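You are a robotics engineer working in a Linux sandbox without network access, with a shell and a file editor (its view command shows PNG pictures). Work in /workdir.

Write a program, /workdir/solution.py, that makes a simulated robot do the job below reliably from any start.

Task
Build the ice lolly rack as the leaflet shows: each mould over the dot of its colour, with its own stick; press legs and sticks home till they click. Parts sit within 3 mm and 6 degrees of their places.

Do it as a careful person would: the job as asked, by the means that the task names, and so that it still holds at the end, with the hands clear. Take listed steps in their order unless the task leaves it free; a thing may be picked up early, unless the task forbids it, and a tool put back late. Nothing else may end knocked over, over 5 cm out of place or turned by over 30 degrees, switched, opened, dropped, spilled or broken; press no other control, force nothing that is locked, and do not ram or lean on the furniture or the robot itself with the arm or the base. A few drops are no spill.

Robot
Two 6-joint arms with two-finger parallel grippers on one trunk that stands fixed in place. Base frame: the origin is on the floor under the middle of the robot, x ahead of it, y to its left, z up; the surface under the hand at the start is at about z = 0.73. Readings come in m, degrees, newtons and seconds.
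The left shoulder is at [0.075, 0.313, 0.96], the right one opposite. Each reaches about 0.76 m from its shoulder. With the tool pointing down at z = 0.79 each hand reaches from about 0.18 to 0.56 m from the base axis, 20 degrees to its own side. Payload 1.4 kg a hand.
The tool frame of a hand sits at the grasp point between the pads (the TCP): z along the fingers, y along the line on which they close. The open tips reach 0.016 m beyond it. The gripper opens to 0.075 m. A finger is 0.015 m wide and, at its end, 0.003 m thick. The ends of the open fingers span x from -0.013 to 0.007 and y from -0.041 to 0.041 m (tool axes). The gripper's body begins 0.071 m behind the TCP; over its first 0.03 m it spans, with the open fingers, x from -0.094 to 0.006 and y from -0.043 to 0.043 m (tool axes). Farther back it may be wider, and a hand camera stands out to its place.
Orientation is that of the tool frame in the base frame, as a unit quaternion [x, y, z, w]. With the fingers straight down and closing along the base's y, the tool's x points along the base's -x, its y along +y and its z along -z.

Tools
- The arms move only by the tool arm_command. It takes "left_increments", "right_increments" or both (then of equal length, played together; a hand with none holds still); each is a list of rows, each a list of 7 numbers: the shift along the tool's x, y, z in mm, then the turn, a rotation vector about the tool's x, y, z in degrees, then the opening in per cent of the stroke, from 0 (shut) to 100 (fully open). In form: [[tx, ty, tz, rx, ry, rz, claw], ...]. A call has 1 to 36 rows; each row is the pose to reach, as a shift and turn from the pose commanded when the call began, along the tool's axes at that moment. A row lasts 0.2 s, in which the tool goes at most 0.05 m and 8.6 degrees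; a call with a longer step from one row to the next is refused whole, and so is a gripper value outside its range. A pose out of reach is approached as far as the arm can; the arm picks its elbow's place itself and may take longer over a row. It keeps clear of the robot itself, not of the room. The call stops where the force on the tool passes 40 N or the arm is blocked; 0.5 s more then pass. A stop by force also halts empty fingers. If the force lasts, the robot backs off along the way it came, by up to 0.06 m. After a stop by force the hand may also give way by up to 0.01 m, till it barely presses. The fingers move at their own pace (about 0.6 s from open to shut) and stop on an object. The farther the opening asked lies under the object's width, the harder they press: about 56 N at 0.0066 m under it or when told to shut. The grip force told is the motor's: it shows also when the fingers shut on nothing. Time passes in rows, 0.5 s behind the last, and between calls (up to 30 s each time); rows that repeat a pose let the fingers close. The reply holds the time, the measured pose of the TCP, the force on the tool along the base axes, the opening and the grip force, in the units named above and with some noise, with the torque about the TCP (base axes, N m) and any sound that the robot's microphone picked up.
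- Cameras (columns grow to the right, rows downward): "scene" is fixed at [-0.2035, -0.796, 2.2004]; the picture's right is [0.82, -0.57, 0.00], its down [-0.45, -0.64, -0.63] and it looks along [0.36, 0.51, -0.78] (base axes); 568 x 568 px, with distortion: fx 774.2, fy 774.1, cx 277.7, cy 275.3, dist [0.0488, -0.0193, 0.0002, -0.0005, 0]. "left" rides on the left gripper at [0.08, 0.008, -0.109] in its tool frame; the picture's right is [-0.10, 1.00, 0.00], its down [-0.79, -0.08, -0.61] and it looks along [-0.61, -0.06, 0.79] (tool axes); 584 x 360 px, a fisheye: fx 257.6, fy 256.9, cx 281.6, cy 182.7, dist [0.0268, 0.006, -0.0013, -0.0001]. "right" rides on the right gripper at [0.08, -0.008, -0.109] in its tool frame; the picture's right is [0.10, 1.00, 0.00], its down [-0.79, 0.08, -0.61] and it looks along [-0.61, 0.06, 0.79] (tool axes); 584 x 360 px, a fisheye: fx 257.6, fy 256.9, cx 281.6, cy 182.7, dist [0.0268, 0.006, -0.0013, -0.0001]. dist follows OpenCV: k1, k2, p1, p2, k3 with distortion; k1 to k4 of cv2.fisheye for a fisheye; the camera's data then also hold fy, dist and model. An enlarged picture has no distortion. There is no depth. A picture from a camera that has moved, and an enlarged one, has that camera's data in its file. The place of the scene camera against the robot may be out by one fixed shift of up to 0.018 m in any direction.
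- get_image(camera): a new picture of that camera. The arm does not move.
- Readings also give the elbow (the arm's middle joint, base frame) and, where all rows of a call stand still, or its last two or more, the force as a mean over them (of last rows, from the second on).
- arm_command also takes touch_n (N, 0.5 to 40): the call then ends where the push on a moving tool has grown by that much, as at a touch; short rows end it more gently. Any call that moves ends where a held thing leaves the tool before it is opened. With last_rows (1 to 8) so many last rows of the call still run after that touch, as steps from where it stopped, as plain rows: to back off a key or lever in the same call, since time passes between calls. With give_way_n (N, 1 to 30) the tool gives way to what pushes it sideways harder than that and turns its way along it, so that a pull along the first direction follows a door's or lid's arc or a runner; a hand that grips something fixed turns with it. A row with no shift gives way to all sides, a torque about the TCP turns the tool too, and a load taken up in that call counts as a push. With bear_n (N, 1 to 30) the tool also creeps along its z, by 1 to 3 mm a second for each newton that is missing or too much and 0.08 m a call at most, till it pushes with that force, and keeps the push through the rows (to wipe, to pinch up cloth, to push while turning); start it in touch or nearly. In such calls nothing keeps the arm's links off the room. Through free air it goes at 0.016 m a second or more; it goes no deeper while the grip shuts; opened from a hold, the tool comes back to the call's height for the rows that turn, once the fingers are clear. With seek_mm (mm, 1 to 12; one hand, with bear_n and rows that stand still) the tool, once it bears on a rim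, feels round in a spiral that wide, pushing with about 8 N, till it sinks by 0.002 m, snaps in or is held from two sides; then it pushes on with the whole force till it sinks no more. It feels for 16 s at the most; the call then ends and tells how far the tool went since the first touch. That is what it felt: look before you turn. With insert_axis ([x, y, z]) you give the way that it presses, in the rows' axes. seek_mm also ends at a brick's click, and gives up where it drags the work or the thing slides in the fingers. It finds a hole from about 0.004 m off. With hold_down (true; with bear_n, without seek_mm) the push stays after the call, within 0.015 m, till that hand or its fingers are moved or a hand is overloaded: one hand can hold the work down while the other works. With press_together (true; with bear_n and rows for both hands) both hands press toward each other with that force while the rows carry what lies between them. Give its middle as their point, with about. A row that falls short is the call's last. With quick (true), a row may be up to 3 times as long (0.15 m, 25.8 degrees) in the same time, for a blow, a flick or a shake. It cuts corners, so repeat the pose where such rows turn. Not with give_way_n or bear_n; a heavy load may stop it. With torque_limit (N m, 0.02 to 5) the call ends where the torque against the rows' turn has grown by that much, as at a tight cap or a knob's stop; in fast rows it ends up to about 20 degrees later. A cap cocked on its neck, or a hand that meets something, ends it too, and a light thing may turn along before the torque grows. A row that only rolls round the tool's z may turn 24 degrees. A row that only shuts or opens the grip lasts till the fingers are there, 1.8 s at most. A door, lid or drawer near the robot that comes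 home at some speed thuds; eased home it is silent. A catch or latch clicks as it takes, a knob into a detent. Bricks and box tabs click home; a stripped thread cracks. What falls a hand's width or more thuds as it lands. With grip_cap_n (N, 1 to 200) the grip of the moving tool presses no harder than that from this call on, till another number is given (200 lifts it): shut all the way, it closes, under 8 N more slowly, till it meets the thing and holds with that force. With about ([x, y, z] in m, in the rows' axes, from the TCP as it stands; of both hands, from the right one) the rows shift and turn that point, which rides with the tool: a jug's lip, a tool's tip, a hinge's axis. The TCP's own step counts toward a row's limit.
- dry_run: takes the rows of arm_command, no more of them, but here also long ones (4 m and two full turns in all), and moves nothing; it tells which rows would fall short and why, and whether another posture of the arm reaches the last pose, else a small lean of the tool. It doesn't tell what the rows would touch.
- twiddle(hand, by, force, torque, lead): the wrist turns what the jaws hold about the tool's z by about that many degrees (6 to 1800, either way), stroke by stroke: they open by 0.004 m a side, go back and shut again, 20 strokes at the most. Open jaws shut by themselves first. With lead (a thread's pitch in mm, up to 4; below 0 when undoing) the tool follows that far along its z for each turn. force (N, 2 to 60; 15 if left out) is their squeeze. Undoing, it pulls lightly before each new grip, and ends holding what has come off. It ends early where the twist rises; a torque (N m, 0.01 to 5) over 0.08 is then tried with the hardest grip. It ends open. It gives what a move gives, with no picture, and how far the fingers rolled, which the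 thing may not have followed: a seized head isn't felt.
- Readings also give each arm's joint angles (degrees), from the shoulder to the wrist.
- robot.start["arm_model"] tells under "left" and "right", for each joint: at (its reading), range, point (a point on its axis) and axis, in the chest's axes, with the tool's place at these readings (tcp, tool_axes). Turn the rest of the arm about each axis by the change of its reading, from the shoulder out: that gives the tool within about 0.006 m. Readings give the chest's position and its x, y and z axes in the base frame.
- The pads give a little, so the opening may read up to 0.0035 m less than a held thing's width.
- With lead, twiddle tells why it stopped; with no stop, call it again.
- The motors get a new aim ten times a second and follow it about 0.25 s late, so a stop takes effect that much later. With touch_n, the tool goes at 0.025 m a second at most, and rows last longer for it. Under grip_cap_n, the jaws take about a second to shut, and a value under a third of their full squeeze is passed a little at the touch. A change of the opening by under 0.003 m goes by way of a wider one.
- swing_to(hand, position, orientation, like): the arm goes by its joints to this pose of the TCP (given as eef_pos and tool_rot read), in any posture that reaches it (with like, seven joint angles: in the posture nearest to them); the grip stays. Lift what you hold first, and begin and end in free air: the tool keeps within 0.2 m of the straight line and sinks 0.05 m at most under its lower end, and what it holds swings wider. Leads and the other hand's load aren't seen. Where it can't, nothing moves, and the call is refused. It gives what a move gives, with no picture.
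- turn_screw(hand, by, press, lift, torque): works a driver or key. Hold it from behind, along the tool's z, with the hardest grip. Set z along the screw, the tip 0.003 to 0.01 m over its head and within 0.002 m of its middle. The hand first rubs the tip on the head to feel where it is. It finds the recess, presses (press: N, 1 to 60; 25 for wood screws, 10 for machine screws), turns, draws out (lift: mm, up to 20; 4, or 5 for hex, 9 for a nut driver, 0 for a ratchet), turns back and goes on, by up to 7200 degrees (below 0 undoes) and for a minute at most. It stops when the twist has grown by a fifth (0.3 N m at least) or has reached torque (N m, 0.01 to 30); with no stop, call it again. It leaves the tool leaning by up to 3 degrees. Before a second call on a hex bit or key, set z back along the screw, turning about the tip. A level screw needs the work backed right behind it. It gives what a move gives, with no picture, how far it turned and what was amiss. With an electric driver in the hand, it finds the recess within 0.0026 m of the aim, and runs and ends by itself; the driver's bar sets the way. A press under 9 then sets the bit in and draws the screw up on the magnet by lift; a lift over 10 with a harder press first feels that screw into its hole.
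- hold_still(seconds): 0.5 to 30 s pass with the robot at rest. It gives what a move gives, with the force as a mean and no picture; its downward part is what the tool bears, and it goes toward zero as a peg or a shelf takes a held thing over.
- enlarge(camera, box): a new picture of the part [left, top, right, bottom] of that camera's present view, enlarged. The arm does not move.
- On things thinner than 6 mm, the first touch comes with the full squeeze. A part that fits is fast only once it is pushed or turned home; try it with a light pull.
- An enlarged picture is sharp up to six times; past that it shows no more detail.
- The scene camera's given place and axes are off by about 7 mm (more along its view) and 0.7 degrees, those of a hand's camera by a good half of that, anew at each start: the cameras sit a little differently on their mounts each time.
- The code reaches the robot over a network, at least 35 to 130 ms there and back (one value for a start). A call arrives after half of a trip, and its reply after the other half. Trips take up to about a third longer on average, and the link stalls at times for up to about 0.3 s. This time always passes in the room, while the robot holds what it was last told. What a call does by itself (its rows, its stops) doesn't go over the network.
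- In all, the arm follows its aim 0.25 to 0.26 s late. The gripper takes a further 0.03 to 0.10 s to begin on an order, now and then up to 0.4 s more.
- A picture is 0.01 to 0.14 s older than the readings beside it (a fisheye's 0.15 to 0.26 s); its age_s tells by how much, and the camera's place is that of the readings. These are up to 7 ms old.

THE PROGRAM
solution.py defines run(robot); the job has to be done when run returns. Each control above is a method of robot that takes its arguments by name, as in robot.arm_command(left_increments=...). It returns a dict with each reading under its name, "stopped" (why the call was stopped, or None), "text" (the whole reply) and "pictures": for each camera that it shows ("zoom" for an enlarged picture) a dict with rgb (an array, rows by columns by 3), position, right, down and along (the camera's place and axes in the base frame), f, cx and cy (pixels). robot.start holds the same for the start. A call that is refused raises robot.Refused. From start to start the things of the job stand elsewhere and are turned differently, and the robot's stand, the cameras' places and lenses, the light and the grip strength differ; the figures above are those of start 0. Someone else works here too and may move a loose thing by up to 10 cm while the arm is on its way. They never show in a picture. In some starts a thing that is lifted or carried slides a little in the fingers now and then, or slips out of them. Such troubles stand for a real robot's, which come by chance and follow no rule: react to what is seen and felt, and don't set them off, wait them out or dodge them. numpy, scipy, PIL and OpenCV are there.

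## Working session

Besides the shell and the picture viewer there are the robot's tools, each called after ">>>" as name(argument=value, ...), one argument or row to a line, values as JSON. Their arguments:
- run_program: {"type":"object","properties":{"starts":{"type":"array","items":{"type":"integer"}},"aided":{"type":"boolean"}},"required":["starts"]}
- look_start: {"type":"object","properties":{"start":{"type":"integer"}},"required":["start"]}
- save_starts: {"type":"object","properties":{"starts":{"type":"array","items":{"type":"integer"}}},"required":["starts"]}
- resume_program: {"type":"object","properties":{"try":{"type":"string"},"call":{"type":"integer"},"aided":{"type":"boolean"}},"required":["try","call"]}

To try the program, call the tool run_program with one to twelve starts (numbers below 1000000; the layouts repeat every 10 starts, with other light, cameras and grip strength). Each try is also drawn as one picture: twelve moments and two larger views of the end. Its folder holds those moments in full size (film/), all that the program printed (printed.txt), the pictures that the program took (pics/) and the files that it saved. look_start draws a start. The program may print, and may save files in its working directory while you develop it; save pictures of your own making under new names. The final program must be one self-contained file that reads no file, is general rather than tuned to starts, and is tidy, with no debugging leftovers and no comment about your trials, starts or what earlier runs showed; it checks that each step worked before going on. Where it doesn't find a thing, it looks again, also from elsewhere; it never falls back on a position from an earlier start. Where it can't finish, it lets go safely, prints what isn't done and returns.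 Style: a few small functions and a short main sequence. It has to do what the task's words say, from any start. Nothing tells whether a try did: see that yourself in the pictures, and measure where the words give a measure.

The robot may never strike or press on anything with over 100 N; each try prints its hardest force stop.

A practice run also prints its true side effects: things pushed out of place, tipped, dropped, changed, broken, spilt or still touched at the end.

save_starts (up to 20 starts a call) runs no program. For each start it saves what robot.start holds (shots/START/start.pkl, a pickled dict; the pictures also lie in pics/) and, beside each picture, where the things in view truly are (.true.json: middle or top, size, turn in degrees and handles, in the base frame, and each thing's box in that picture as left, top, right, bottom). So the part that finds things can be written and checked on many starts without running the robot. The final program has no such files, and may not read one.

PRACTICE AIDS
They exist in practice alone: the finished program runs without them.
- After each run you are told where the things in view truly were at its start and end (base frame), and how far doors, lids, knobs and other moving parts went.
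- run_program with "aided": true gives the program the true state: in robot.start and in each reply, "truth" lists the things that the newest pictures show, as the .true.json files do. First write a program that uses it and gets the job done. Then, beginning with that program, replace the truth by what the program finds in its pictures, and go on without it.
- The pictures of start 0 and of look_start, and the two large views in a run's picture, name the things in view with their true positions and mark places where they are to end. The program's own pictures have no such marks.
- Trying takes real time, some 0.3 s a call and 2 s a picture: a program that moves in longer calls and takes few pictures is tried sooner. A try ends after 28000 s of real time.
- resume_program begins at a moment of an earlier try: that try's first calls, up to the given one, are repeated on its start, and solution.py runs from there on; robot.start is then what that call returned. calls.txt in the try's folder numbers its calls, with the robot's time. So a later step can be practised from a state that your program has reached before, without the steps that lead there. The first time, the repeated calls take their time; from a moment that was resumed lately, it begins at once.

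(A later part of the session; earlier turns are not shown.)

```bash
cd /workdir; cat src/e_fit.py src/f_arm.py
```

```text
# ---------------------------------------------------------------- fitting shapes to pictures

def outline(view, shape, T, things=()):
    """The shape's edge points in this picture (in the room, in pixels, their normals) and how many more are covered."""
    eye = view.T[:3, 3]
    points, along, out = shape.edges(carry(inv(T), eye))
    points = carry(T, points)
    keep = view.shows(points, view.pixels(points))
    covered = hidden(things, eye, points[keep])
    keep[keep] = ~covered
    points, along, out = points[keep], along[keep] @ T[:3, :3].T, out[keep] @ T[:3, :3].T
    pixels = view.pixels(points)
    normal = unit(view.pixels(points + 1e-4 * along) - pixels)[:, ::-1] * (1, -1)
    normal *= np.sign(((view.pixels(points + 1e-4 * out) - pixels) * normal).sum(1, keepdims=True))
    return points, pixels, normal, covered.sum()


def nearest_edges(view, look, pixels, normal, reach):
    """How far along each normal the picture has an edge with that look on its inner side, and if it has one."""
    steps = np.arange(-reach - 2, reach + 3)
    line = pixels[:, None] + steps[:, None] * normal[:, None]
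    rgb, like = sample(view.smooth, line), sample(view.likeness(look), line)
    slope = np.linalg.norm(rgb[:, 3:-1] - rgb[:, 1:-3], axis=2)
    drop = (like[:, :-4] - like[:, 4:]).clip(0)
    if look == "grey":
        drop += 0.3 * like[:, :-4] * ramp(slope, 5, 20)
    score = np.sqrt(slope) * drop * np.exp(-0.7 * (steps[2:-2] / reach) ** 2)
    peak = (slope[:, 1:-1] >= slope[:, :-2]) & (slope[:, 1:-1] > slope[:, 2:])
    k, i = np.argmax(score[:, 1:-1] * peak, 1) + 1, np.arange(len(pixels))
    before, top, after = slope[i, k - 1], slope[i, k], slope[i, k + 1]
    offset = k - reach + 0.5 * (after - before) / np.maximum(2 * top - before - after, 1e-3)
    return offset, peak[i, k - 1] & (top > 5) & (drop[i, k] > 0.08)


class Match(NamedTuple):
    """A pose, the share of the outline that pictures show there, its covariance in mm and degrees, and the pictures' shifts."""
    pose: np.ndarray
    score: float
    doubt: np.ndarray = np.eye(6) * 1e4
    shifts: np.ndarray = ()

    def blur(self, points):
        """How unsure the worst of some points in the room is."""
        moves = (carry(self.pose @ SMALL_STEPS @ inv(self.pose), points) - points) / 0.01
        return np.sqrt(np.einsum("ipk,ij,jpk->p", moves, self.doubt, moves).max())


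SMALL_STEPS = np.array([nudge(step) for step in 0.01 * np.eye(6)])
CAMERA_DOUBT, OUTLINE_DOUBT = 0.0006, 0.0007


def fit(shape, look, T, views, spread, reach=0.006, things=()):
    """Move the pose T till the shape's outline lies on the edges in the pictures, each of which may shift a little.

    spread is how far it may be off: mm and degrees along and about its own axes, or a covariance.
    """
    scales = np.array([view.f[0] / length(carry(T, shape.middle) - view.T[:3, 3]) for view in views])
    prior = block_diag(inv(np.diag(np.square(spread, dtype=float)) if np.ndim(spread) == 1 else spread),
                       np.diag(np.repeat(CAMERA_DOUBT * scales, 2) ** -2))
    start, shifts = T, np.zeros((len(views), 2))
    for width in (reach, reach, reach / 2, reach / 2, reach / 4, reach / 4, 0, 0):
        rows, seen, met = [], 0, 0
        for view, scale, shift, which in zip(views, scales, shifts, np.eye(len(views))):
            points, pixels, normal, covered = outline(view, shape, T, things)
            seen += len(points) + (0.02 if shape.rim else 0.2) * covered
            if len(points) < 10:
                continue
            span = int(np.clip(max(width, 2 * OUTLINE_DOUBT) * scale, 3, 60))
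            offset, found = nearest_edges(view, look, pixels + shift, normal, span)
            slope = ((view.pixels(carry(T @ SMALL_STEPS @ inv(T), points)) - pixels) * normal).sum(2).T / 0.01
            noise = np.full(len(offset), max(span / 4, 0.6))
            rows.append(np.c_[slope, np.kron(which, normal), offset, noise][found])
            met += (found & (np.abs(offset) < max(1.0, OUTLINE_DOUBT * scale))).sum()
        if sum(map(len, rows)) < 10:
            return Match(start, 0.0)
        J, miss, noise = np.split(np.vstack(rows), [-2, -1], axis=1)
        drift, step = np.r_[step_of(inv(start) @ T), shifts.ravel()], np.zeros(len(prior))
        for _ in range(5):
            weight = 0.15 / (noise ** 2 + (miss - J @ step[:, None]) ** 2)
            doubt = inv(J.T @ (J * weight) + prior)
            step = doubt @ ((J * weight * miss).sum(0) - prior @ drift)
        T, shifts = T @ nudge(step[:6]), shifts + step[6:].reshape(-1, 2)
    return Match(T, met / seen, doubt[:6, :6], shifts)


def evidence(look, views, grid):
    """How much each point of a grid has that look, on average over the pictures that show it."""
    flat = grid.reshape(grid.shape[0], -1, 3)
    total, count = 0, 0.2
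    for view in views:
        pixels = view.pixels(flat)
        shown = view.shows(flat, pixels)
        total, count = total + shown * sample(view.likeness(look), pixels), count + shown
    return (total / count).reshape(grid.shape[:3])


def lattice(low, high, cell):
    return np.stack(np.meshgrid(*(np.arange(a, b + cell / 2, cell) for a, b in zip(low, high)), indexing="ij"), -1)


def hot_spots(look, views, low, high, count):
    """The places in a box round which most has that look."""
    grid = lattice(low, high, 0.008)
    volume = evidence(look, views, grid) ** 3
    heat = ndimage.gaussian_filter(volume, 1) - ndimage.gaussian_filter(volume, (4, 4, 1))
    peaks = (heat == ndimage.maximum_filter(heat, 9)) & (heat > 0.003)
    if len(grid) > 20:
        peaks[[0, -1]] = False
    return grid[peaks][np.argsort(-heat[peaks])[:count]]


def guesses(shape, look, views, turns, low, high, count, things=(), cell=0.005):
    """The poses, with the shape's middle in a box and one of the turns, that suit the pictures best."""
    if shape.rim:
        points, out = (column[thinned(shape.rim[0], 0.014)] for column in shape.rim)
    else:
        points, out = shape.skin(shape.radius / 5)
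    halo = points + 0.006 * out
    probes = np.vstack([points - 0.003 * out, halo if shape.rim else halo[shape.distance(halo) > 0.004]])
    weights = np.where(np.arange(len(probes)) < len(points), 1 / len(points), -0.7 / (len(probes) - len(points)))
    turns = turns @ pose(-shape.middle)
    offsets = np.rint(carry(turns, probes) / cell).astype(int)
    before, after = offsets.min((0, 1)).clip(None, 0), offsets.max((0, 1)).clip(0)
    spots = lattice((0, 0, 0), np.rint(np.subtract(high, low) / cell), 1).reshape(-1, 3).astype(int)
    volume = evidence(look, views, lattice(before, spots[-1] + after, 1) * cell + low).astype(np.float32)
    stride = np.array(volume.strides) // volume.itemsize
    volume, index = volume.ravel(), (spots - before) @ stride
    keep = np.argsort(-ndimage.uniform_filter(volume[index].reshape(spots[-1] + 1), 3).ravel())
    keep = keep if shape.rim else keep[:int(4e7 / offsets[..., 0].size)]
    spots, index = spots[keep], index[keep]
    scores = np.array([weights.astype(np.float32) @ volume[index + steps[:, None]] for steps in offsets @ stride])
    best = np.unravel_index(np.argsort(-scores.ravel())[:4000], scores.shape)
    poses, found = shifted(turns[best[0]], spots[best[1]] * cell + low), []
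    if things:
        hover = clearance(carry_balls(poses, shape.balls), things, most=0.01)
        poses = poses[(hover > -0.0085) & (hover < 0.008)]
    while len(poses) and len(found) < count:
        found.append(poses[0])
        marks = carry(poses, shape.solids[0].box)
        apart = [length(marks[:, order] - marks[0]).max(1) for order in (range(8), (6, 7, 4, 5, 2, 3, 0, 1))]
        poses = poses[np.minimum(*apart) > 0.018]
    return found


def best_fit(shape, look, starts, views, spread, things=(), reaches=(0.008,), enough=0.9):
    """The best of the fits from several first guesses."""
    best = Match(None, -1.0)
    for T in starts:
        for reach in reaches:
            best = better(best, fit(shape, look, T, views, spread, reach, things))
            if best.score > enough:
                return best
    return best


def better(first, second):
    return second if second.score > first.score else first


# ---------------------------------------------------------------- one arm, placed in the room by its own camera

class Trouble(Exception):
    """A step that did not work."""


class NoWay(Trouble):
    """A move that can't be planned."""


STROKE, PLAY, MOST_LAG = 0.075, 0.1, 0.09
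# An arm's errors: six joint offsets, six joints' give under weight, the shoulder's pose and the camera's pose.
USUAL_ERRORS = np.r_[[0] * 6, 0, 0.045, 0.025, 0.35, 0.7, 0.7, 0, 0, 0, 0, -1, 0, [0] * 6]
ERROR_SPREAD = np.r_[1, 1, 1, 3, 3, 3, 0.01, 0.01, 0.01, 0.08, 0.12, 0.3, 30, 30, 10, 0.7, 0.7, 5, [4] * 3, [0.4] * 3]


class Arm:
    def __init__(self, room, hand):
        self.room, self.hand = room, hand
        self.errors, self.sightings, self.white = USUAL_ERRORS, [], np.full(3, 230, np.float32)
        self.opening, self.load, self.in_hand = STROKE, None, None
        start = room.robot.start
        self.aim, self.swivel = tool_of(hand, start), joints_of(hand, start)[0]
        self.mount = inv(self.aim) @ camera_of(start["pictures"][hand])
        self.fisheye = View(start["pictures"][hand], pose())

    # ---- where the arm is

    @property
    def read(self):
        """The joint angles as the motors tell them."""
        reply = self.room.reply
        return (joints_of(self.hand, reply) + inverse(self.hand, tool_of(self.hand, reply))[0]) / 2

    @property
    def geared(self):
        """The angles read, but for the first joint, which trails its motor by the play of its gear."""
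        return np.r_[self.swivel, self.read[1:]]

    def slack(self, q, errors):
        """What the joints' errors, their give and their play add to the angles."""
        torques = weight_torques(self.hand, q)
        return errors[:6] + errors[6:12] * torques + PLAY * np.tanh(torques / 0.05) * (0, 0, 0, 1, 1, 0)

    def footing(self, errors):
        """The robot's frame in the room, as this arm's shoulder has it."""
        shoulder = pose(SHOULDER[self.hand])
        return self.room.robot_pose @ shoulder @ nudge(errors[12:18]) @ inv(shoulder)

    def camera_at(self, read, errors):
        return self.footing(errors) @ forward(self.hand, read + self.slack(read, errors)) @ self.mount @ nudge(errors[18:])

    @property
    def q(self):
        """The true joint angles, with what the gears give under the arm's weight and its push."""
        read = self.read
        return self.geared + self.slack(read, self.errors) - self.errors[6:12] * (inverse(self.hand, self.aim)[0] - read) / JOINT_GIVE

    @property
    def tool(self):
        return self.tool_at(self.q)

    @property
    def width(self):
        return self.room.reply[self.hand + "_opening"]

    def tool_at(self, q):
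        return self.footing(self.errors) @ forward(self.hand, q)

    def solve(self, T):
        """The joint angles for tool poses in the room, and how many degrees they have to spare."""
        return inverse(self.hand, inv(self.footing(self.errors)) @ T, self.errors[:6])

    def calibrate(self):
        """Fit the arm's errors to all the camera poses from which it has seen the base."""
        read, seen, weight = (np.array(column) for column in zip(*self.sightings))

        def misses(x):
            off = step_of(self.camera_at(read, USUAL_ERRORS + x * ERROR_SPREAD) @ inv(seen))
            return np.r_[(weight @ off[..., None]).ravel(), x]

        x = least_squares(misses, (self.errors - USUAL_ERRORS) / ERROR_SPREAD, loss="soft_l1", f_scale=3).x
        self.errors = USUAL_ERRORS + x * ERROR_SPREAD

    def balls(self, q=None, opening=None):
        """The arm's body as balls, for one posture or several."""
        q = self.q if q is None else q
        frames = self.footing(self.errors) @ np.array(link_frames(self.hand, q))
        fingers = finger_pair(self.width if opening is None else opening)
        return np.concatenate([carry_balls(frames[-1], fingers), carry_balls(frames[-1], np.vstack([PALM, CAMERA[self.hand]]))]
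                              + [carry_balls(frames[k], balls) for k, balls in LINK_BALLS.items()], -2)

    @property
    def other(self):
        return next(arm for arm in self.room.arms if arm is not self)

    @property
    def stand(self):
        return [(self.footing(self.errors), STAND)]

    def room_for(self, q, most=0.03):
        """How far the arm and what it holds keep from everything else in these postures."""
        balls = self.balls(q, max(self.opening, self.width))
        if self.load:
            balls = np.concatenate([balls, carry_balls(self.tool_at(q) @ self.in_hand, self.load.shape.balls)], -2)
        return clearance(balls, self.room.things(self.load) + self.stand, self.other.balls(), most)

    # ---- moves

    def command(self, aims):
        """Send the motors through poses of the tool that lie a row apart."""
        claw = 100 * np.clip(self.opening / STROKE, 0, 1)
        for k in range(0, len(aims), 18):
            rows = [[round(float(value), 3) for value in (*row, claw)] for row in step_of(inv(self.aim) @ aims[k:k + 18])]
            reply = self.room.call("arm_command", **{self.hand + "_increments": rows})
            self.aim = self.aim @ nudge(rows[-1][:6])
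            way, end = inverse(self.hand, aims[k:k + 18])[0][:, 0], self.read[0]
            for angle in (*way[np.abs(way - end) > 0.5], end):
                self.swivel = np.clip(self.swivel, angle - PLAY, angle + PLAY)
            if reply["stopped"] or "out of reach" in reply["text"]:
                note("STOPPED", self.hand, reply["stopped"], self.width)
                self.take_aim()
                if self.load and self.opening == 0 and (self.width < 0.001 or "left the tool" in reply["text"]):
                    self.lose()
                raise Trouble(f"the {self.hand} arm was stopped: {reply['stopped']}") if reply["stopped"] else NoWay(
                    f"the {self.hand} arm falls short")

    def take_aim(self):
        """Count the next moves from where the arm is, so that it keeps the lag that it has."""
        self.aim = tool_of(self.hand, self.room.reply)

    def lose(self):
        """Note that the load has fallen, and look for it under the hand next."""
        part, self.load = self.load, None
        T = self.tool @ self.in_hand
        part.pose, part.score = shifted(T, -carry(T, part.shape.middle) * Z), 0.0
        raise Trouble(f"the {part.name} has left the hand")

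    def follow(self, postures):
        """Go through postures that lie a row apart."""
        aims = forward(self.hand, postures - self.slack(postures - self.slack(postures, self.errors), self.errors))
        self.command(np.vstack([line(a, b, 0.045, 8.4) for a, b in zip([self.aim, *aims], [*aims, aims[-1]])]))

    def trace(self, poses, step=0.01):
        """Move the tool straight from pose to pose."""
        corners = [self.tool, *poses]
        self.follow(self.solve(np.vstack([line(a, b, step) for a, b in zip(corners, corners[1:])]))[0])

    def settle(self, T, within):
        """Make up for the joints' friction, so that the tool gets to a pose. Tells if nothing is in its way."""
        lag = pose()
        for _ in range(4):
            miss, aim, force = gap(self.tool, T)[0], self.aim, length(self.room.reply[self.hand + "_force"])
            self.take_aim()
            lag = inv(self.aim) @ aim @ lag
            if miss < within:
                break
            if length(lag[:3, 3]) > (0.008 if force > 9 else 0.021):
                self.aim = self.aim @ lag
                self.trace([self.tool])
                return miss < 0.004
            self.trace([T])
        return True

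    def thread(self, poses, step=0.036):
        """Move the tool from pose to pose, the more exactly the less room it has. Tells if nothing was in its way."""
        for T in np.vstack([line(a, b, step, 90) for a, b in zip([self.tool, *poses], poses)]):
            self.trace([T], 0.008)
            if not self.settle(T, max(0.5 * self.room_for(self.solve(T[None])[0])[0], 0.0012)):
                return False
        return True

    def push(self, T, point, force, rows):
        """Aim so far beyond the pose T that, held up there, a point of the tool's frame pushes with a force."""
        q, aim = self.solve(T)[0], inverse(self.hand, self.aim)[0]
        beyond = (JOINT_GIVE + self.errors[6:12]) * push_torques(self.hand, q, point, force @ self.footing(self.errors)[:3, :3])
        beyond /= max(gap(self.tool_at(q + beyond), T)[0] / MOST_LAG, 1)
        self.follow(np.linspace(aim + self.slack(aim, self.errors), q + beyond, rows + 1)[1:])

    def set_opening(self, opening):
        self.opening = min(opening, STROKE)
        with contextlib.suppress(NoWay):
            self.command(np.array([self.aim] * 3))

    def sweep(self, a, b):
        """Postures, a row apart, along the straight way of the joints."""
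        way = np.linspace(a, b, int(np.abs(b - a).max()) + 2)
        far, angle = gap(*(forward(self.hand, part) for part in (way[:-1], way[1:])))
        rows = np.r_[0, np.cumsum(np.maximum(far / 0.028, angle / 7).clip(0.1))]
        share = np.interp(np.linspace(0, rows[-1], int(rows[-1]) + 2), rows, np.linspace(0, 1, len(way)))
        return a + share[1:, None] * (b - a)

    def route(self, goal, margin):
        """Postures that lead to the goal without touching anything, by two turning points at the most."""
        start = self.q
        ends = np.array([start, goal])
        end_room, end_place = self.room_for(ends, margin), self.tool_at(ends)[:, :3, 3]
        end_spare = self.solve(self.tool_at(ends))[1].min()

        def clear(a, b):
            way = np.linspace(a, b, 2 * len(self.sweep(a, b)) + 1)
            poses = self.tool_at(way)
            least = np.minimum((end_room - 0.003 + 0.15 * cdist(poses[:, :3, 3], end_place)).min(1), margin)
            return all(self.solve(poses)[1] > min(end_spare - 0.5, 2)) and all(self.room_for(way, margin) >= least)

        if clear(start, goal):
            return [goal]
        random = self.room.random
        points = np.linspace(start, goal, 600) + random.normal(size=(600, 6)) * random.uniform(5, 45, (600, 1))
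        points = points[self.solve(self.tool_at(points))[1] > 5]
        points = points[(self.room_for(points, margin) >= margin) & (points > JOINT_MIN + 8).all(1)
                        & (points < JOINT_MAX - 8).all(1) & (points[:, 2] > 30)]
        firsts, lasts = [], []
        for point in points[np.argsort(cdist(points, ends).sum(1))][:120]:
            first, last = clear(start, point), clear(point, goal)
            if first and last:
                return [point, goal]
            firsts, lasts = firsts + [point] * first, lasts + [point] * last
        for first, last in sorted(((a, b) for a in firsts for b in lasts), key=lambda ab: length(ab[0] - ab[1]))[:80]:
            if clear(first, last):
                return [first, last, goal]
        raise NoWay(f"the {self.hand} arm finds no free way")

    def travel(self, goal, margin=0.02):
        """Go through free air to a posture, and back again over a stretch on which something holds the arm."""
        corners = [self.q] + self.route(goal, margin)
        way = np.vstack([corners[0]] + [self.sweep(a, b) for a, b in zip(corners, corners[1:])])
        for k in range(0, len(way) - 1, 17):
            stretch = way[k:k + 18]
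            self.follow(stretch[1:])
            if gap(self.tool, self.tool_at(stretch[-1]))[0] > 0.018:
                self.follow(stretch[::-1])
                self.take_aim()
                raise Trouble(f"something holds the {self.hand} arm back")
        self.take_aim()

    def park(self):
        goal = np.array([55 * SIDE[self.hand], -20, 100, 80, 0, 0.0])
        if np.abs(self.q - goal).max() > 10:
            self.travel(goal)

    # ---- looking

    def look(self, points=None):
        """A picture by the hand's camera: all of it, or enlarged round some points."""
        self.room.call("hold_still", seconds=0.5)
        if points is None:
            picture = self.room.call("get_image", camera=self.hand)["pictures"][self.hand]
        else:
            pixels, size = self.fisheye.lens(carry(inv(self.camera_at(self.geared, self.errors)), points)), self.fisheye.size
            low, high = pixels.min(0).clip(0, size - 60), pixels.max(0)
            frame = [int(value) for value in (*low, *high.clip(low + 60, size))]
            picture = self.room.call("enlarge", camera=self.hand, box=frame)["pictures"]["zoom"]
        return self.view_of(picture)

    def sees(self, points):
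        """Whether most of the points lie in the camera's field."""
        pixels = self.fisheye.lens(carry(inv(self.camera_at(self.geared, self.errors)), points))
        return ((pixels > 0) & (pixels < self.fisheye.size)).all(1).mean() > 0.6

    def view_of(self, picture):
        return View(picture, self.camera_at(self.geared, self.errors), np.vstack([self.balls(), self.other.balls()]), self.white)

    def lookouts(self, middle, distances, margin, steepness, stray=0.0):
        """Free postures with the camera aimed at a point past the fingers, and the camera's places.

        stray is how far to the sides of the picture the point may be.
        """
        random, turns = self.room.random, np.tile(ANY_TURNS, (3, 1, 1))
        sight = unit(CLEAR_SIGHT + stray * random.uniform(-1, 1, (len(turns), 3)) * (0.3, 1, 0))
        sight = (turns[:, :3, :3] @ sight[..., None])[..., 0]
        turns, sight = (column[sight[:, 2] < -steepness] for column in (turns, sight))
        eyes = middle - sight * random.uniform(*distances, (len(turns), 1))
        q, spare = self.solve(shifted(turns, eyes - turns[:, :3, :3] @ self.mount[:3, 3]))
        keep = random.permutation(np.flatnonzero(spare > 6))[:600]
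        keep = keep[self.room_for(q[keep], margin) >= margin] if len(keep) else keep
        return q[keep], eyes[keep]


ANY_TURNS = np.array([pose(turn=R) for R in Rotation.random(9000, 1).as_matrix()])
CLEAR_SIGHT = unit(np.array([-0.28, 0, 1]))
```

```bash
cd /workdir; cat src/g_room.py src/h_find.py src/i_plan.py
```

```text
# ---------------------------------------------------------------- the workplace

class Room:
    """The robot, its arms and the parts, all in the frame that the rack's base has at the start."""

    def __init__(self, robot):
        self.robot, self.reply, self.random = robot, robot.start, np.random.default_rng(0)
        self.robot_pose, self.fixed, self.parts, self.snaps, self.pops = pose(), [], [], 0, 0
        self.arms = [Arm(self, hand) for hand in SIDE]

    def call(self, name, **arguments):
        try:
            reply = getattr(self.robot, name)(**arguments)
        except self.robot.Refused as refusal:
            raise Trouble(f"{name} was refused: {refusal}") from refusal
        self.reply = {**self.reply, **reply}
        heard = " ".join(line for line in reply["text"].splitlines() if line.startswith("heard"))
        self.snaps, self.pops = self.snaps + heard.count("snap"), self.pops + heard.count("pop")
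        return self.reply

    @property
    def missing_clicks(self):
        """How many of the parts in place have not clicked, or have popped out again."""
        return sum(part.done and part.kind.clicks for part in self.parts) - self.snaps + self.pops

    def things(self, *but):
        """Everything that stands in the room or is held, as (pose, shape)."""
        for arm in self.arms:
            if arm.load:
                arm.load.pose = arm.tool @ arm.in_hand
        return self.fixed + [(part.pose, part.shape) for part in self.parts if part.pose is not None and part not in but]

    def move_rack(self, change):
        """Shift the base and all that sits on it, keeping it level."""
        base = change @ self.parts[0].pose
        for part in self.parts:
            if part.done:
                part.pose = pose(base[:3, 3], (0, 0, turn_of(base)[2])) @ part.seat


def base_in(view, low, high, degrees):
    """The pose of the base in a picture, how much of its outline shows there, and how sure the pose is."""
    starts = guesses(BASE, "white", [view], spin(2, np.arange(-degrees, degrees + 1, 3)), low, high, 8)
    starts = [T @ pose((0, y, 0)) for y in (0, 0.03, -0.03) for T in starts]
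    return best_fit(BASE, "white", starts, [view], [25, 25, 25, 6, 6, 6], reaches=(0.008, 0.016))


def find_base(room):
    """Put the room's frame on the base, looking from several places if need be."""
    room.fixed = [(pose(), Shape([box((0, 1000), (-1000, 1000), (600, 860))]))]
    for x, y in ((0.33, 0.0), (0.3, 0.15), (0.38, 0.07)):
        for arm in room.arms:
            with contextlib.suppress(Trouble):
                arm.other.park()
                arm.travel(arm.solve(pose((x, y * SIDE[arm.hand], 1.02)) @ spin(1, -20) @ POINTING_DOWN)[0])
                T, score, *_ = base_in(arm.look(), (0.25, -0.3, 0.75), (0.65, 0.3, 0.75), 45)
                note("find base", score)
                if score > 0.7:
                    room.robot_pose = inv(pose((*T[:2, 3], 0.758), (0, 0, turn_of(T)[2])))
                    room.fixed = GROUND + WOODWORK + PALE_THINGS + UNSEEN_PARTS
                    return
    raise Trouble("the rack's base is not to be seen")


def sight_base(arm, wider):
    """Look at the base from where the hand is, and add that to the arm's calibration."""
    view = arm.look(BASE.corners + wider * np.sign(BASE.corners))
    match = best_fit(BASE, "white", [pose()], [view], [25, 25, 25, 6, 6, 6], reaches=(0.008, 0.016))
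    if match.score < 0.9:
        match = better(match, base_in(view, (-0.06, -0.06, -0.009), (0.06, 0.06, -0.009), 12))
    note("sight", arm.hand, match.score, step_of(match.pose))
    if match.score > 0.75:
        doubt = match.doubt + np.diag([0, 0, 0.2, 0.05, 0.05, 0.05]) ** 2
        arm.sightings.append((arm.geared, inv(match.pose) @ view.T, np.linalg.cholesky(inv(doubt)).T))
        arm.calibrate()
        arm.white = np.median(sample(view.smooth, view.pixels(carry(match.pose, ring((75, 255), 8, 0)[0]))[None])[0], 0)


def calibrate_arm(arm, count=11):
    """Look at the base from postures that differ as much as can be."""
    arm.other.park()
    tried = []
    while len(arm.sightings) < count:
        known = len(arm.sightings) > 2
        q, _ = arm.lookouts(np.zeros(3), (0.24, 0.36), 0.06 if known else 0.09, 0.6 if known else 0.9)
        if not len(q) or len(tried) > 2 * count:
            raise Trouble(f"the {arm.hand} camera does not get enough good pictures of the base")
        tried.append(q[cdist(q, tried).min(1).argmax() if known else length(q - arm.q).argmin() if not tried
                       else np.abs(cdist(q, tried).min(1) - 50).argmin()])
        with contextlib.suppress(Trouble):
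            arm.travel(tried[-1], 0.06)
            sight_base(arm, 0.015 if known else 0.04)


def survey(arm):
    """Pictures from above of the arm's half of the table."""
    arm.other.park()
    arm.set_opening(0.004)
    views = []
    for k, y in enumerate((0.03, 0.22, 0.4) if arm.hand == "left" else (-0.05, -0.23, -0.41, -0.59)):
        for x in (-0.11, 0.05, 0.2)[::(-1) ** k]:
            middle = np.array([x, y, BOARD_Z / 1000])
            q, eyes = arm.lookouts(middle, (0.28, 0.34), 0.04, 0.45)
            if len(q):
                with contextlib.suppress(Trouble):
                    arm.travel(q[np.argmin(length(q - arm.q) / 600 + length(unit(eyes - middle) - Z))], 0.04)
                    views.append(arm.look())
    return views


def dot_colours(views):
    """The colours of the dots on the base, from its +y end on."""
    dots = np.array([[[(DOT_X + dx, y + dy, 0) for dx in (-2, 0, 2) for dy in (-2, 0, 2)] for y in HOLE_Y]]) / 1000
    votes = np.array([evidence(colour, showing(views, np.zeros(3), 0.45), dots)[0].mean(1) for colour in COLOURS])
    return [list(COLOURS)[k] for k in linear_sum_assignment(-votes.T)[1]]


# ---------------------------------------------------------------- finding the parts

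def attitudes(tilts, rolls, step):
    return np.array([spin(2, yaw) @ spin(0, tilt) @ spin(2, roll) for tilt in tilts
                     for roll in (rolls if tilt % 180 else [0]) for yaw in range(0, 360 if tilt % 180 else 180, step)])


LYING_FLAT = attitudes([0], [0], 3)
ANY_WAY_UP = attitudes((0, 18, 65, 85, 104, 122, 180), (0, 45, 90, 135), 15)
TABLE_LOW, TABLE_HIGH = np.array([-0.21, -0.74, -0.022]), np.array([0.32, 0.475, 0.04])


def showing(views, point, within=0.6):
    """The pictures that have a point in them, nearest first."""
    views = [view for view in views if (np.abs(view.pixels(point) / view.size - 0.5) < 0.55).all()
             and length(point - view.T[:3, 3]) < within]
    return sorted(views, key=lambda view: length(point - view.T[:3, 3]))


def recognise(room, part, views, low=TABLE_LOW, high=TABLE_HIGH):
    """The best match for a part that rests on something inside a box."""
    shape, things, best = part.shape, room.things(part), Match(None, 0.0)
    pale = [] if part.look in COLOURS else PALE_THINGS
    alike = [(other.pose, other.shape) for other in room.parts
             if other is not part and other.pose is not None and (pale or other.look == part.look)]
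    blotted = [view.without(alike + pale).without(things[len(GROUND):], part.look) for view in views]
    for spot in [None] if shape.rim else hot_spots(part.look, blotted, low, high, 6):
        if shape.rim:
            starts = guesses(shape, part.look, blotted, LYING_FLAT, (*low[:2], -0.017), (*high[:2], -0.003), 6, things, 0.007)
        else:
            corners = (*spot[:2] - 0.03, low[2]), (*spot[:2] + 0.03, high[2])
            starts = guesses(shape, part.look, showing(blotted, spot), ANY_WAY_UP, *corners, 9, things)
        for T in starts:
            match = fit(shape, part.look, T, showing(views, carry(T, shape.middle))[:7], [10, 10, 10, 12, 12, 12], 0.008, things)
            hover, mistakable = (clearance(carry_balls(match.pose[None], shape.balls), near)[0] for near in (things, pale))
            best = better(best, match._replace(score=match.score * ramp(abs(hover), 0.02, 0.006) * ramp(mistakable, -0.02, 0.02)))
        if best.score > 0.62:
            break
    return best


def refit(room, part, views, spread):
    """The best match near the pose that the part is thought to have. A leg may be the other way up."""
    match = fit(part.shape, part.look, part.pose, views, [spread] * 6, 0.006, room.things(part))
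    if part.shape is LEG:
        flipped = fit(LEG, part.look, match.pose @ pose((0, 0, 0.07), (180, 0, 0)), views, [spread] * 6, 0.006, room.things(part))
        return flipped if flipped.score > match.score + 0.05 else match
    return match


def find_parts(room, views, high=TABLE_HIGH):
    """Find in pictures of the whole table each loose part that is not where it was."""
    loose = sorted((part for part in room.parts if not part.done), key=lambda part: (part.look not in COLOURS, -part.shape.radius))
    for part in loose:
        if part.pose is not None and refit(room, part, showing(views, carry(part.pose, part.shape.middle))[:7], 4).score < 0.45:
            part.pose, part.score = None, 0.0
    for least in (0.45, 0.25):
        for part in loose:
            if part.score < 0.65:
                T, part.score, *_ = recognise(room, part, views, high=high)
                part.pose = T if part.score > least else None


def widened(points, by):
    return points + by * unit(points - points.mean(0))


def close_views(arm, points, but=None, margin=0.02, steepness=0.5, taken=()):
    """Enlarged pictures of some points, one by one, from directions that differ from each other and from those taken."""
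    middle, things, other = (points.min(0) + points.max(0)) / 2, arm.room.things(but), arm.other.balls()
    size = length(points - middle).max()
    lookouts = arm.lookouts(middle, (0.15 + 0.6 * size, 0.27 + 0.6 * size), margin, steepness, max(0.6 - 3 * size, 0))
    q, eyes = (column[:200] for column in lookouts)
    sights, marks = unit(eyes - middle), points[thinned(points, size / 3)] + 0.003 * Z
    cost = np.array([4 * (hidden(things, eye, marks, 0) | shaded(other, eye, marks)).mean() for eye in eyes])
    cost += 3 * (sights[:, 2] - 0.72) ** 2 + 3 * length(eyes - middle)
    used = [unit(view.T[:3, 3] - middle) for view in taken]
    for _ in range(8 if len(q) else 0):
        k = np.argmin(cost + length(q - arm.q) / 300 + sum(2 * (sights @ sight) ** 4 for sight in used))
        cost[k] += 3
        with contextlib.suppress(Trouble):
            arm.travel(q[k])
            used.append(sights[k])
            yield arm.look(widened(points, 0.015))


def nearer_arm(room, point):
    """The arm on the side of a point, with the other one out of its way and its fingers out of its sight."""
    arm = room.arms[int(carry(inv(room.robot_pose), point)[1] < 0)]
    arm.other.park()
    if arm.opening > 0.03:
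        arm.set_opening(0.02)
    return arm


def inspect(room, part):
    """Look at a part from close by, and round there if it isn't where it was. Tells if it was found."""
    shape, middle = part.shape, carry(part.pose, part.shape.middle)
    arm = nearer_arm(room, middle)
    views = list(islice(close_views(arm, shape.points(part.pose), part), 2))
    match = refit(room, part, views, 7)
    note("inspect", match.score, step_of(inv(part.pose) @ match.pose), view=views[0] if views else None, draw=[(match.pose, shape)])
    for reach, enough in ((0.02, 0.75), (0.13, 0.66)):
        if match.score < enough and views:
            if reach > 0.1:
                views += islice(close_views(arm, middle + 0.11 * np.c_[OCTAGON, np.zeros(8)], part), 3)
            low, high = np.maximum(middle - reach, TABLE_LOW), middle + (reach, reach, 0.03)
            match = better(match, recognise(room, part, views, low, high))
            note("inspect wider", reach, match.score, view=views[-1], draw=[(match.pose, shape)])
    part.pose, part.score = match[:2] if match.score > (0.5 if part.look in COLOURS else 0.66) else (None, 0.0)
    return part.pose is not None


def locate(room, part):
    """Make sure where a loose part is, looking over the whole table if need be."""
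    if part.pose is None or not inspect(room, part):
        find_parts(room, survey(room.arms[0]) + survey(room.arms[1]), TABLE_HIGH + 0.07 * Z)
        if part.pose is None or not inspect(room, part):
            raise Trouble(f"the {part.name} is not to be seen")


def find_rack(arm):
    """Look for the rack round the place where it was."""
    room, base = arm.room, arm.room.parts[0]
    views = list(islice(close_views(arm, BASE.points(base.pose, 0.08), base, steepness=0.7), 3))
    middle, reach, best = carry(base.pose, BASE.middle), (0.11, 0.11, 0), Match(None, 0.0)
    turns = spin(2, turn_of(base.pose)[2] + np.arange(-45, 46, 3))
    for T in [base.pose] + guesses(BASE, "white", views, turns, middle - reach, middle + reach, 12) if views else []:
        on_it = [(T @ part.seat, part.shape) for part in room.parts[1:] if part.done]
        best = better(best, fit(BASE, "white", T, views, [20, 20, 1, 0.2, 0.2, 6], 0.012, on_it))
    note("find rack", best.score, view=views[0] if views else None, draw=[(best.pose, BASE)] if best.score else [])
    if best.score > 0.5:
        room.move_rack(best.pose @ inv(base.pose))


def sight_seat(room, onto, views):
    """Measure where a part of the rack is, and shift the pictures so that they agree on it. Tells if it is there."""
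    starts = [onto.pose @ pose((x, y, -room.parts[0].pose[2, 3])) for x, y in [(0, 0), *(0.009 * OCTAGON)]]
    spread = [4, 4, 1, 0.05, 0.05, 0.5 if onto.shape.rim else 0.05]
    match = best_fit(onto.shape, onto.look, starts, views, spread, room.things(onto), (0.006,), 0.6)
    for view in views: note("onto", match.score, step_of(inv(onto.pose) @ match.pose), np.ravel(match.shifts), view=view, draw=[(match.pose, onto.shape)])
    if match.score > 0.4:
        room.move_rack(match.pose @ inv(onto.pose))
        for view, shift in zip(views, match.shifts):
            view.centre = view.centre + shift
    return match.score > 0.4


# ---------------------------------------------------------------- grips

HALF_TURNS = spin(2, [0, 180])
PAD_POINT = np.array([0.001, 0, 0.010])


def pad_points():
    """Points (x, z) on a finger's inner face, counted from the pad's point in mm, and which of them are sure to hold."""
    x, z = lattice((-59, -39), (7, 15), 2).reshape(-1, 2).T
    inside = x - np.interp(z, (-38, -22, 16), (-56, -37, -3))
    return (np.c_[x, z] - 1000 * PAD_POINT[::2])[inside >= 0], ((inside >= 2) & (x <= 5) & (z <= 13) & (z > -12))[inside >= 0]


def hand_balls(T, opening):
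    """The balls of either gripper alone."""
    return np.concatenate([carry_balls(T, finger_pair(opening)), carry_balls(T, np.vstack([PALM, *CAMERA.values()]))], -2)


def backed(T, by):
    """The tool pose T drawn back along the fingers."""
    return T @ pose((0, 0, -by))


class Grips:
    """The ways to grip a shape.

    A grip is seven numbers: the axis of closing (0 for y, 1 for x), which way round the hand is, the place of
    the pads on that face (two, in mm), the angle from which the fingers come, and two angles of skew.
    """

    def __init__(self, shape, random):
        self.shape, (self.pad, self.firm) = shape, pad_points()
        self.low = np.floor(1000 * shape.corners.min(0)).astype(int) - 3
        high = np.ceil(1000 * shape.corners.max(0)).astype(int) + 3
        solid = np.array([shape.distance(slab / 1000) < 1e-5 for slab in lattice(self.low, high, 1)])
        self.faces = [solid.sum(1), solid.sum(0)]
        spots = [(axis, *(cell + self.low[[axis, 2]])) for axis, face in enumerate(self.faces)
                 for cell in np.argwhere((face > 0) & (face < 64))]
        axis, u, z = np.array(spots)[random.integers(len(spots), size=12000)].T
        numbers = np.c_[axis, random.integers(2, size=len(u)), u, z, random.uniform(0, 360, len(u)), 0 * u, 0 * u]
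        T, width, cost = self.make(numbers)
        keep = np.flatnonzero(cost < 1.5)[:4000]
        for by in (0, 0.02, 0.05):
            keep = keep[clearance(hand_balls(backed(T[keep], by), width[keep] + 0.012), [(pose(), shape)]) > 0.002]
        self.numbers = numbers[keep]
        best = keep[np.argsort(cost[keep])]
        self.cell = np.array([0.1, 0.1, 400 * shape.radius, np.clip(200 * np.ptp(shape.corners[:, 2]), 4, 20), 16])
        best = best[thinned(numbers[best, :5], self.cell)]
        self.T, self.width, self.cost, self.shared = T[best], width[best], cost[best], {}

    def make(self, numbers):
        """The tool poses in the shape's frame, the widths gripped and the costs."""
        if len(numbers) > 1500:
            return map(np.concatenate, zip(*map(self.make, np.array_split(numbers, 2))))
        axis, flip, u, z, angle, roll, yaw = numbers.T
        square = shifted(spin(1, angle) @ spin(2, 180 * flip), np.c_[u, 0 * u, z] / 1000)
        covered = np.rint(self.pad @ np.swapaxes(square[:, :3:2, :3:2], 1, 2) + np.c_[u, z][:, None]).astype(int)
        most, least = np.zeros((2,) + covered.shape[:2])
        for k, face in enumerate(self.faces):
            cells = tuple(np.moveaxis((covered[axis == k] - self.low[[k, 2]]).clip(0, np.array(face.shape) - 1), -1, 0))
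            most[axis == k], least[axis == k] = ndimage.maximum_filter(face, 3)[cells], face[cells]
        width = most.max(1)
        touch = (least >= width[:, None] - 2) & (least > 0) & self.firm
        count = touch.sum(1) + 1e-6
        spread = np.sqrt((touch @ (self.pad ** 2).sum(1) / count - ((touch @ self.pad / count[:, None]) ** 2).sum(1)).clip(0.01))
        lever = length((touch[..., None] * covered).sum(1) / count[:, None] / 1000 - (0, self.shape.middle[2]))
        skew = np.hypot(roll, yaw)
        cost = 2.5 / count + (0.5 + 2 * lever * self.shape.radius / 0.003) / spread + (skew / 25) ** 2 + (skew > 28) * 9 + (width > 63) * 9
        T = spin(2, 90 * axis) @ square @ spin(0, roll) @ spin(2, yaw) @ pose(-PAD_POINT)
        return T, (width - 0.5) / 1000, cost

    def beside(self, grip, width):
        """The cost of each grip for a second hand, while one hand has the part by this grip."""
        key = grip.round(4).tobytes()
        if key not in self.shared:
            first = np.vstack([hand_balls(grip, width), hand_balls(grip, width + 0.011), hand_balls(backed(grip, 0.025), width + 0.011)])
            free, space = np.arange(len(self.T)), np.full(len(self.T), 0.012)
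            for by, wider in ((0, 0.011), (0, 0), (0.025, 0.011)):
                second = hand_balls(backed(self.T[free], by), self.width[free] + wider)
                space[free] = np.minimum(space[free], clearance(second, [], first, 0.012))
                free = free[space[free] > 0.003]
            self.shared[key] = np.where(space > 0.003, 1.5 + self.cost + 0.005 / space.clip(0.003), 99)
        return self.shared[key]


def opening_for(width, numbers):
    return np.minimum(width + 0.011 + 0.0005 * np.hypot(numbers[..., 5], numbers[..., 6]), STROKE)


def tightness(spare, space):
    """The cost of a posture near the joints' ends or near an obstacle; over 10 where it can't be taken."""
    lack = (1.5 - spare).clip(0) / 3 + (0.001 - space).clip(0) * 1000
    return np.where(lack > 0, 10 + lack, (3 / spare.clip(1) + 0.003 / space.clip(0.001) - 0.3).clip(0))


def pose_costs(arm, T, opening, things):
    """The cost of each of several tool poses."""
    q, spare = arm.solve(T)
    space, able = np.full(len(T), -0.03), np.flatnonzero(spare > -20)
    if len(able):
        balls = arm.balls(q[able], np.broadcast_to(opening, len(T))[able])
        space[able] = clearance(balls, things + arm.stand, most=0.015)
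    return tightness(spare, space) + ramp(q[:, 2], 60, 30)


def place_costs(arm, part, grips, width, short=0.0):
    """For each of the part's two ways round and each grip, the cost of putting it in its place, or so far above."""
    costs, things = [], arm.room.things(part)
    for turn in HALF_TURNS:
        T = shifted(part.goal @ turn @ grips, short * Z)
        cost = 0.8 * (1 + T[:, 2, 2]) + pose_costs(arm, T, width + 0.008, things)
        for other, opening in ((shifted(T, (part.kind.entry + 0.02) * Z), width), (backed(T, 0.04), width + 0.008)):
            able = cost < 10
            more = pose_costs(arm, other[able], np.broadcast_to(opening, len(T))[able], things)
            cost[able] += np.where(more < 10, 0.3 * more, more)
        costs.append(cost)
    return np.array(costs)


def held_costs(arm):
    """The cost of putting the load in its place as it is held, for each of its two ways round."""
    return place_costs(arm, arm.load, inv(arm.in_hand)[None], np.array([arm.width + 0.001]), arm.load.kind.drop)[:, 0]


def pick_grips(arm, part, things):
    """Grips with which the arm can take hold of the part, and their costs, cheapest first."""
    grips, random = part.kind.grips, arm.room.random
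    tried = np.tile(grips.numbers, (3, 1))
    tried[len(grips.numbers):, 5:] = random.normal(0, 12, (2 * len(grips.numbers), 2))
    numbers, costs = np.zeros((0, 7)), np.zeros(0)
    for scale in (1.5, 1.5, 1, 1, 0.6, 0.6, 0.3):
        T, width, cost = grips.make(tried)
        T, spare = part.pose @ T, arm.solve(part.pose @ T)[1]
        keep = np.flatnonzero((cost < 3) & (spare > -20) & (T[:, 2, 2] < 0.3))[:2500]
        if not len(keep):
            break
        opening = opening_for(width[keep], tried[keep])
        cost = cost[keep] + pose_costs(arm, T[keep], opening, things + [(part.pose, part.shape)])
        numbers, costs = np.vstack([numbers, tried[keep]]), np.r_[costs, cost]
        order = np.argsort(costs)
        order = order[np.sort(thinned(numbers[order, :5], grips.cell))][:400]
        numbers, costs = numbers[order], costs[order]
        tried = numbers[np.minimum(*random.integers(min(len(numbers), 90), size=(2, 500)))]
        tried = tried + scale * random.normal(size=tried.shape) * (0, 0, 2, 2, 5, 5, 5)
    return numbers, costs


def onward_costs(arm, part):
    """The cost of bringing the part to its place once the arm has it, for each grip, with one handover at the most."""
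    grips = part.kind.grips
    own, others = (place_costs(hand, part, grips.T, grips.width).min(0) for hand in (arm, arm.other))
    best = np.argsort(others + grips.cost)[:120:3]
    passed = [grips.beside(grips.T[k], grips.width[k]) - grips.cost + grips.cost[k] + others[k] for k in best]
    return np.minimum(own, np.min(passed, 0))


def meeting(giver, grip, width):
    """A pose in the air at which the giver's load can be taken with a grip, or None."""
    room, taker, part = giver.room, giver.other, giver.load
    places = carry(room.robot_pose, room.random.uniform((0.2, -0.22, 0.86), (0.46, 0.22, 1.08), (3, len(ANY_TURNS), 3)))
    poses = shifted(ANY_TURNS, places)[places[..., 0] > -0.15]
    ends = [(giver, inv(giver.in_hand), 0), (taker, grip, 0), (taker, grip, 0.06), (giver, inv(giver.in_hand), 0.05)]
    for arm, T, by in ends:
        poses = poses[arm.solve(backed(poses @ T, by))[1] > 5]
    postures = [arm.solve(backed(poses @ T, by)) for arm, T, by in ends]
    cost = sum(3 / spare + ramp(q[:, 2], 60, 30) for q, spare in postures) + 4 * poses[:, 2, 3]
    cost += length(postures[0][0] - giver.q) / 300 + ramp(np.abs(carry(inv(part.goal), poses[:, :3, 3])[:, 0]), 0.1, 0.06)
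    things = room.things(part)
    for k in np.argsort(cost)[:150]:
        given, taken, coming, going = (arm.balls(q[k], wide) for (arm, _, _), (q, _), wide in zip(
            ends, postures, np.array([giver.width, width, width, giver.width]) + 0.011))
        bodies = np.vstack([given, taken, coming, going, carry_balls(poses[k], part.shape.balls)])
        apart = min(clearance(a[None, 2 * len(FINGER):], [], b[2 * len(FINGER):])[0] for a, b in ((given, taken), (given, coming), (going, taken)))
        if apart > 0.015 and clearance(bodies[None], things + giver.stand)[0] > 0.025:
            return poses[k]
```

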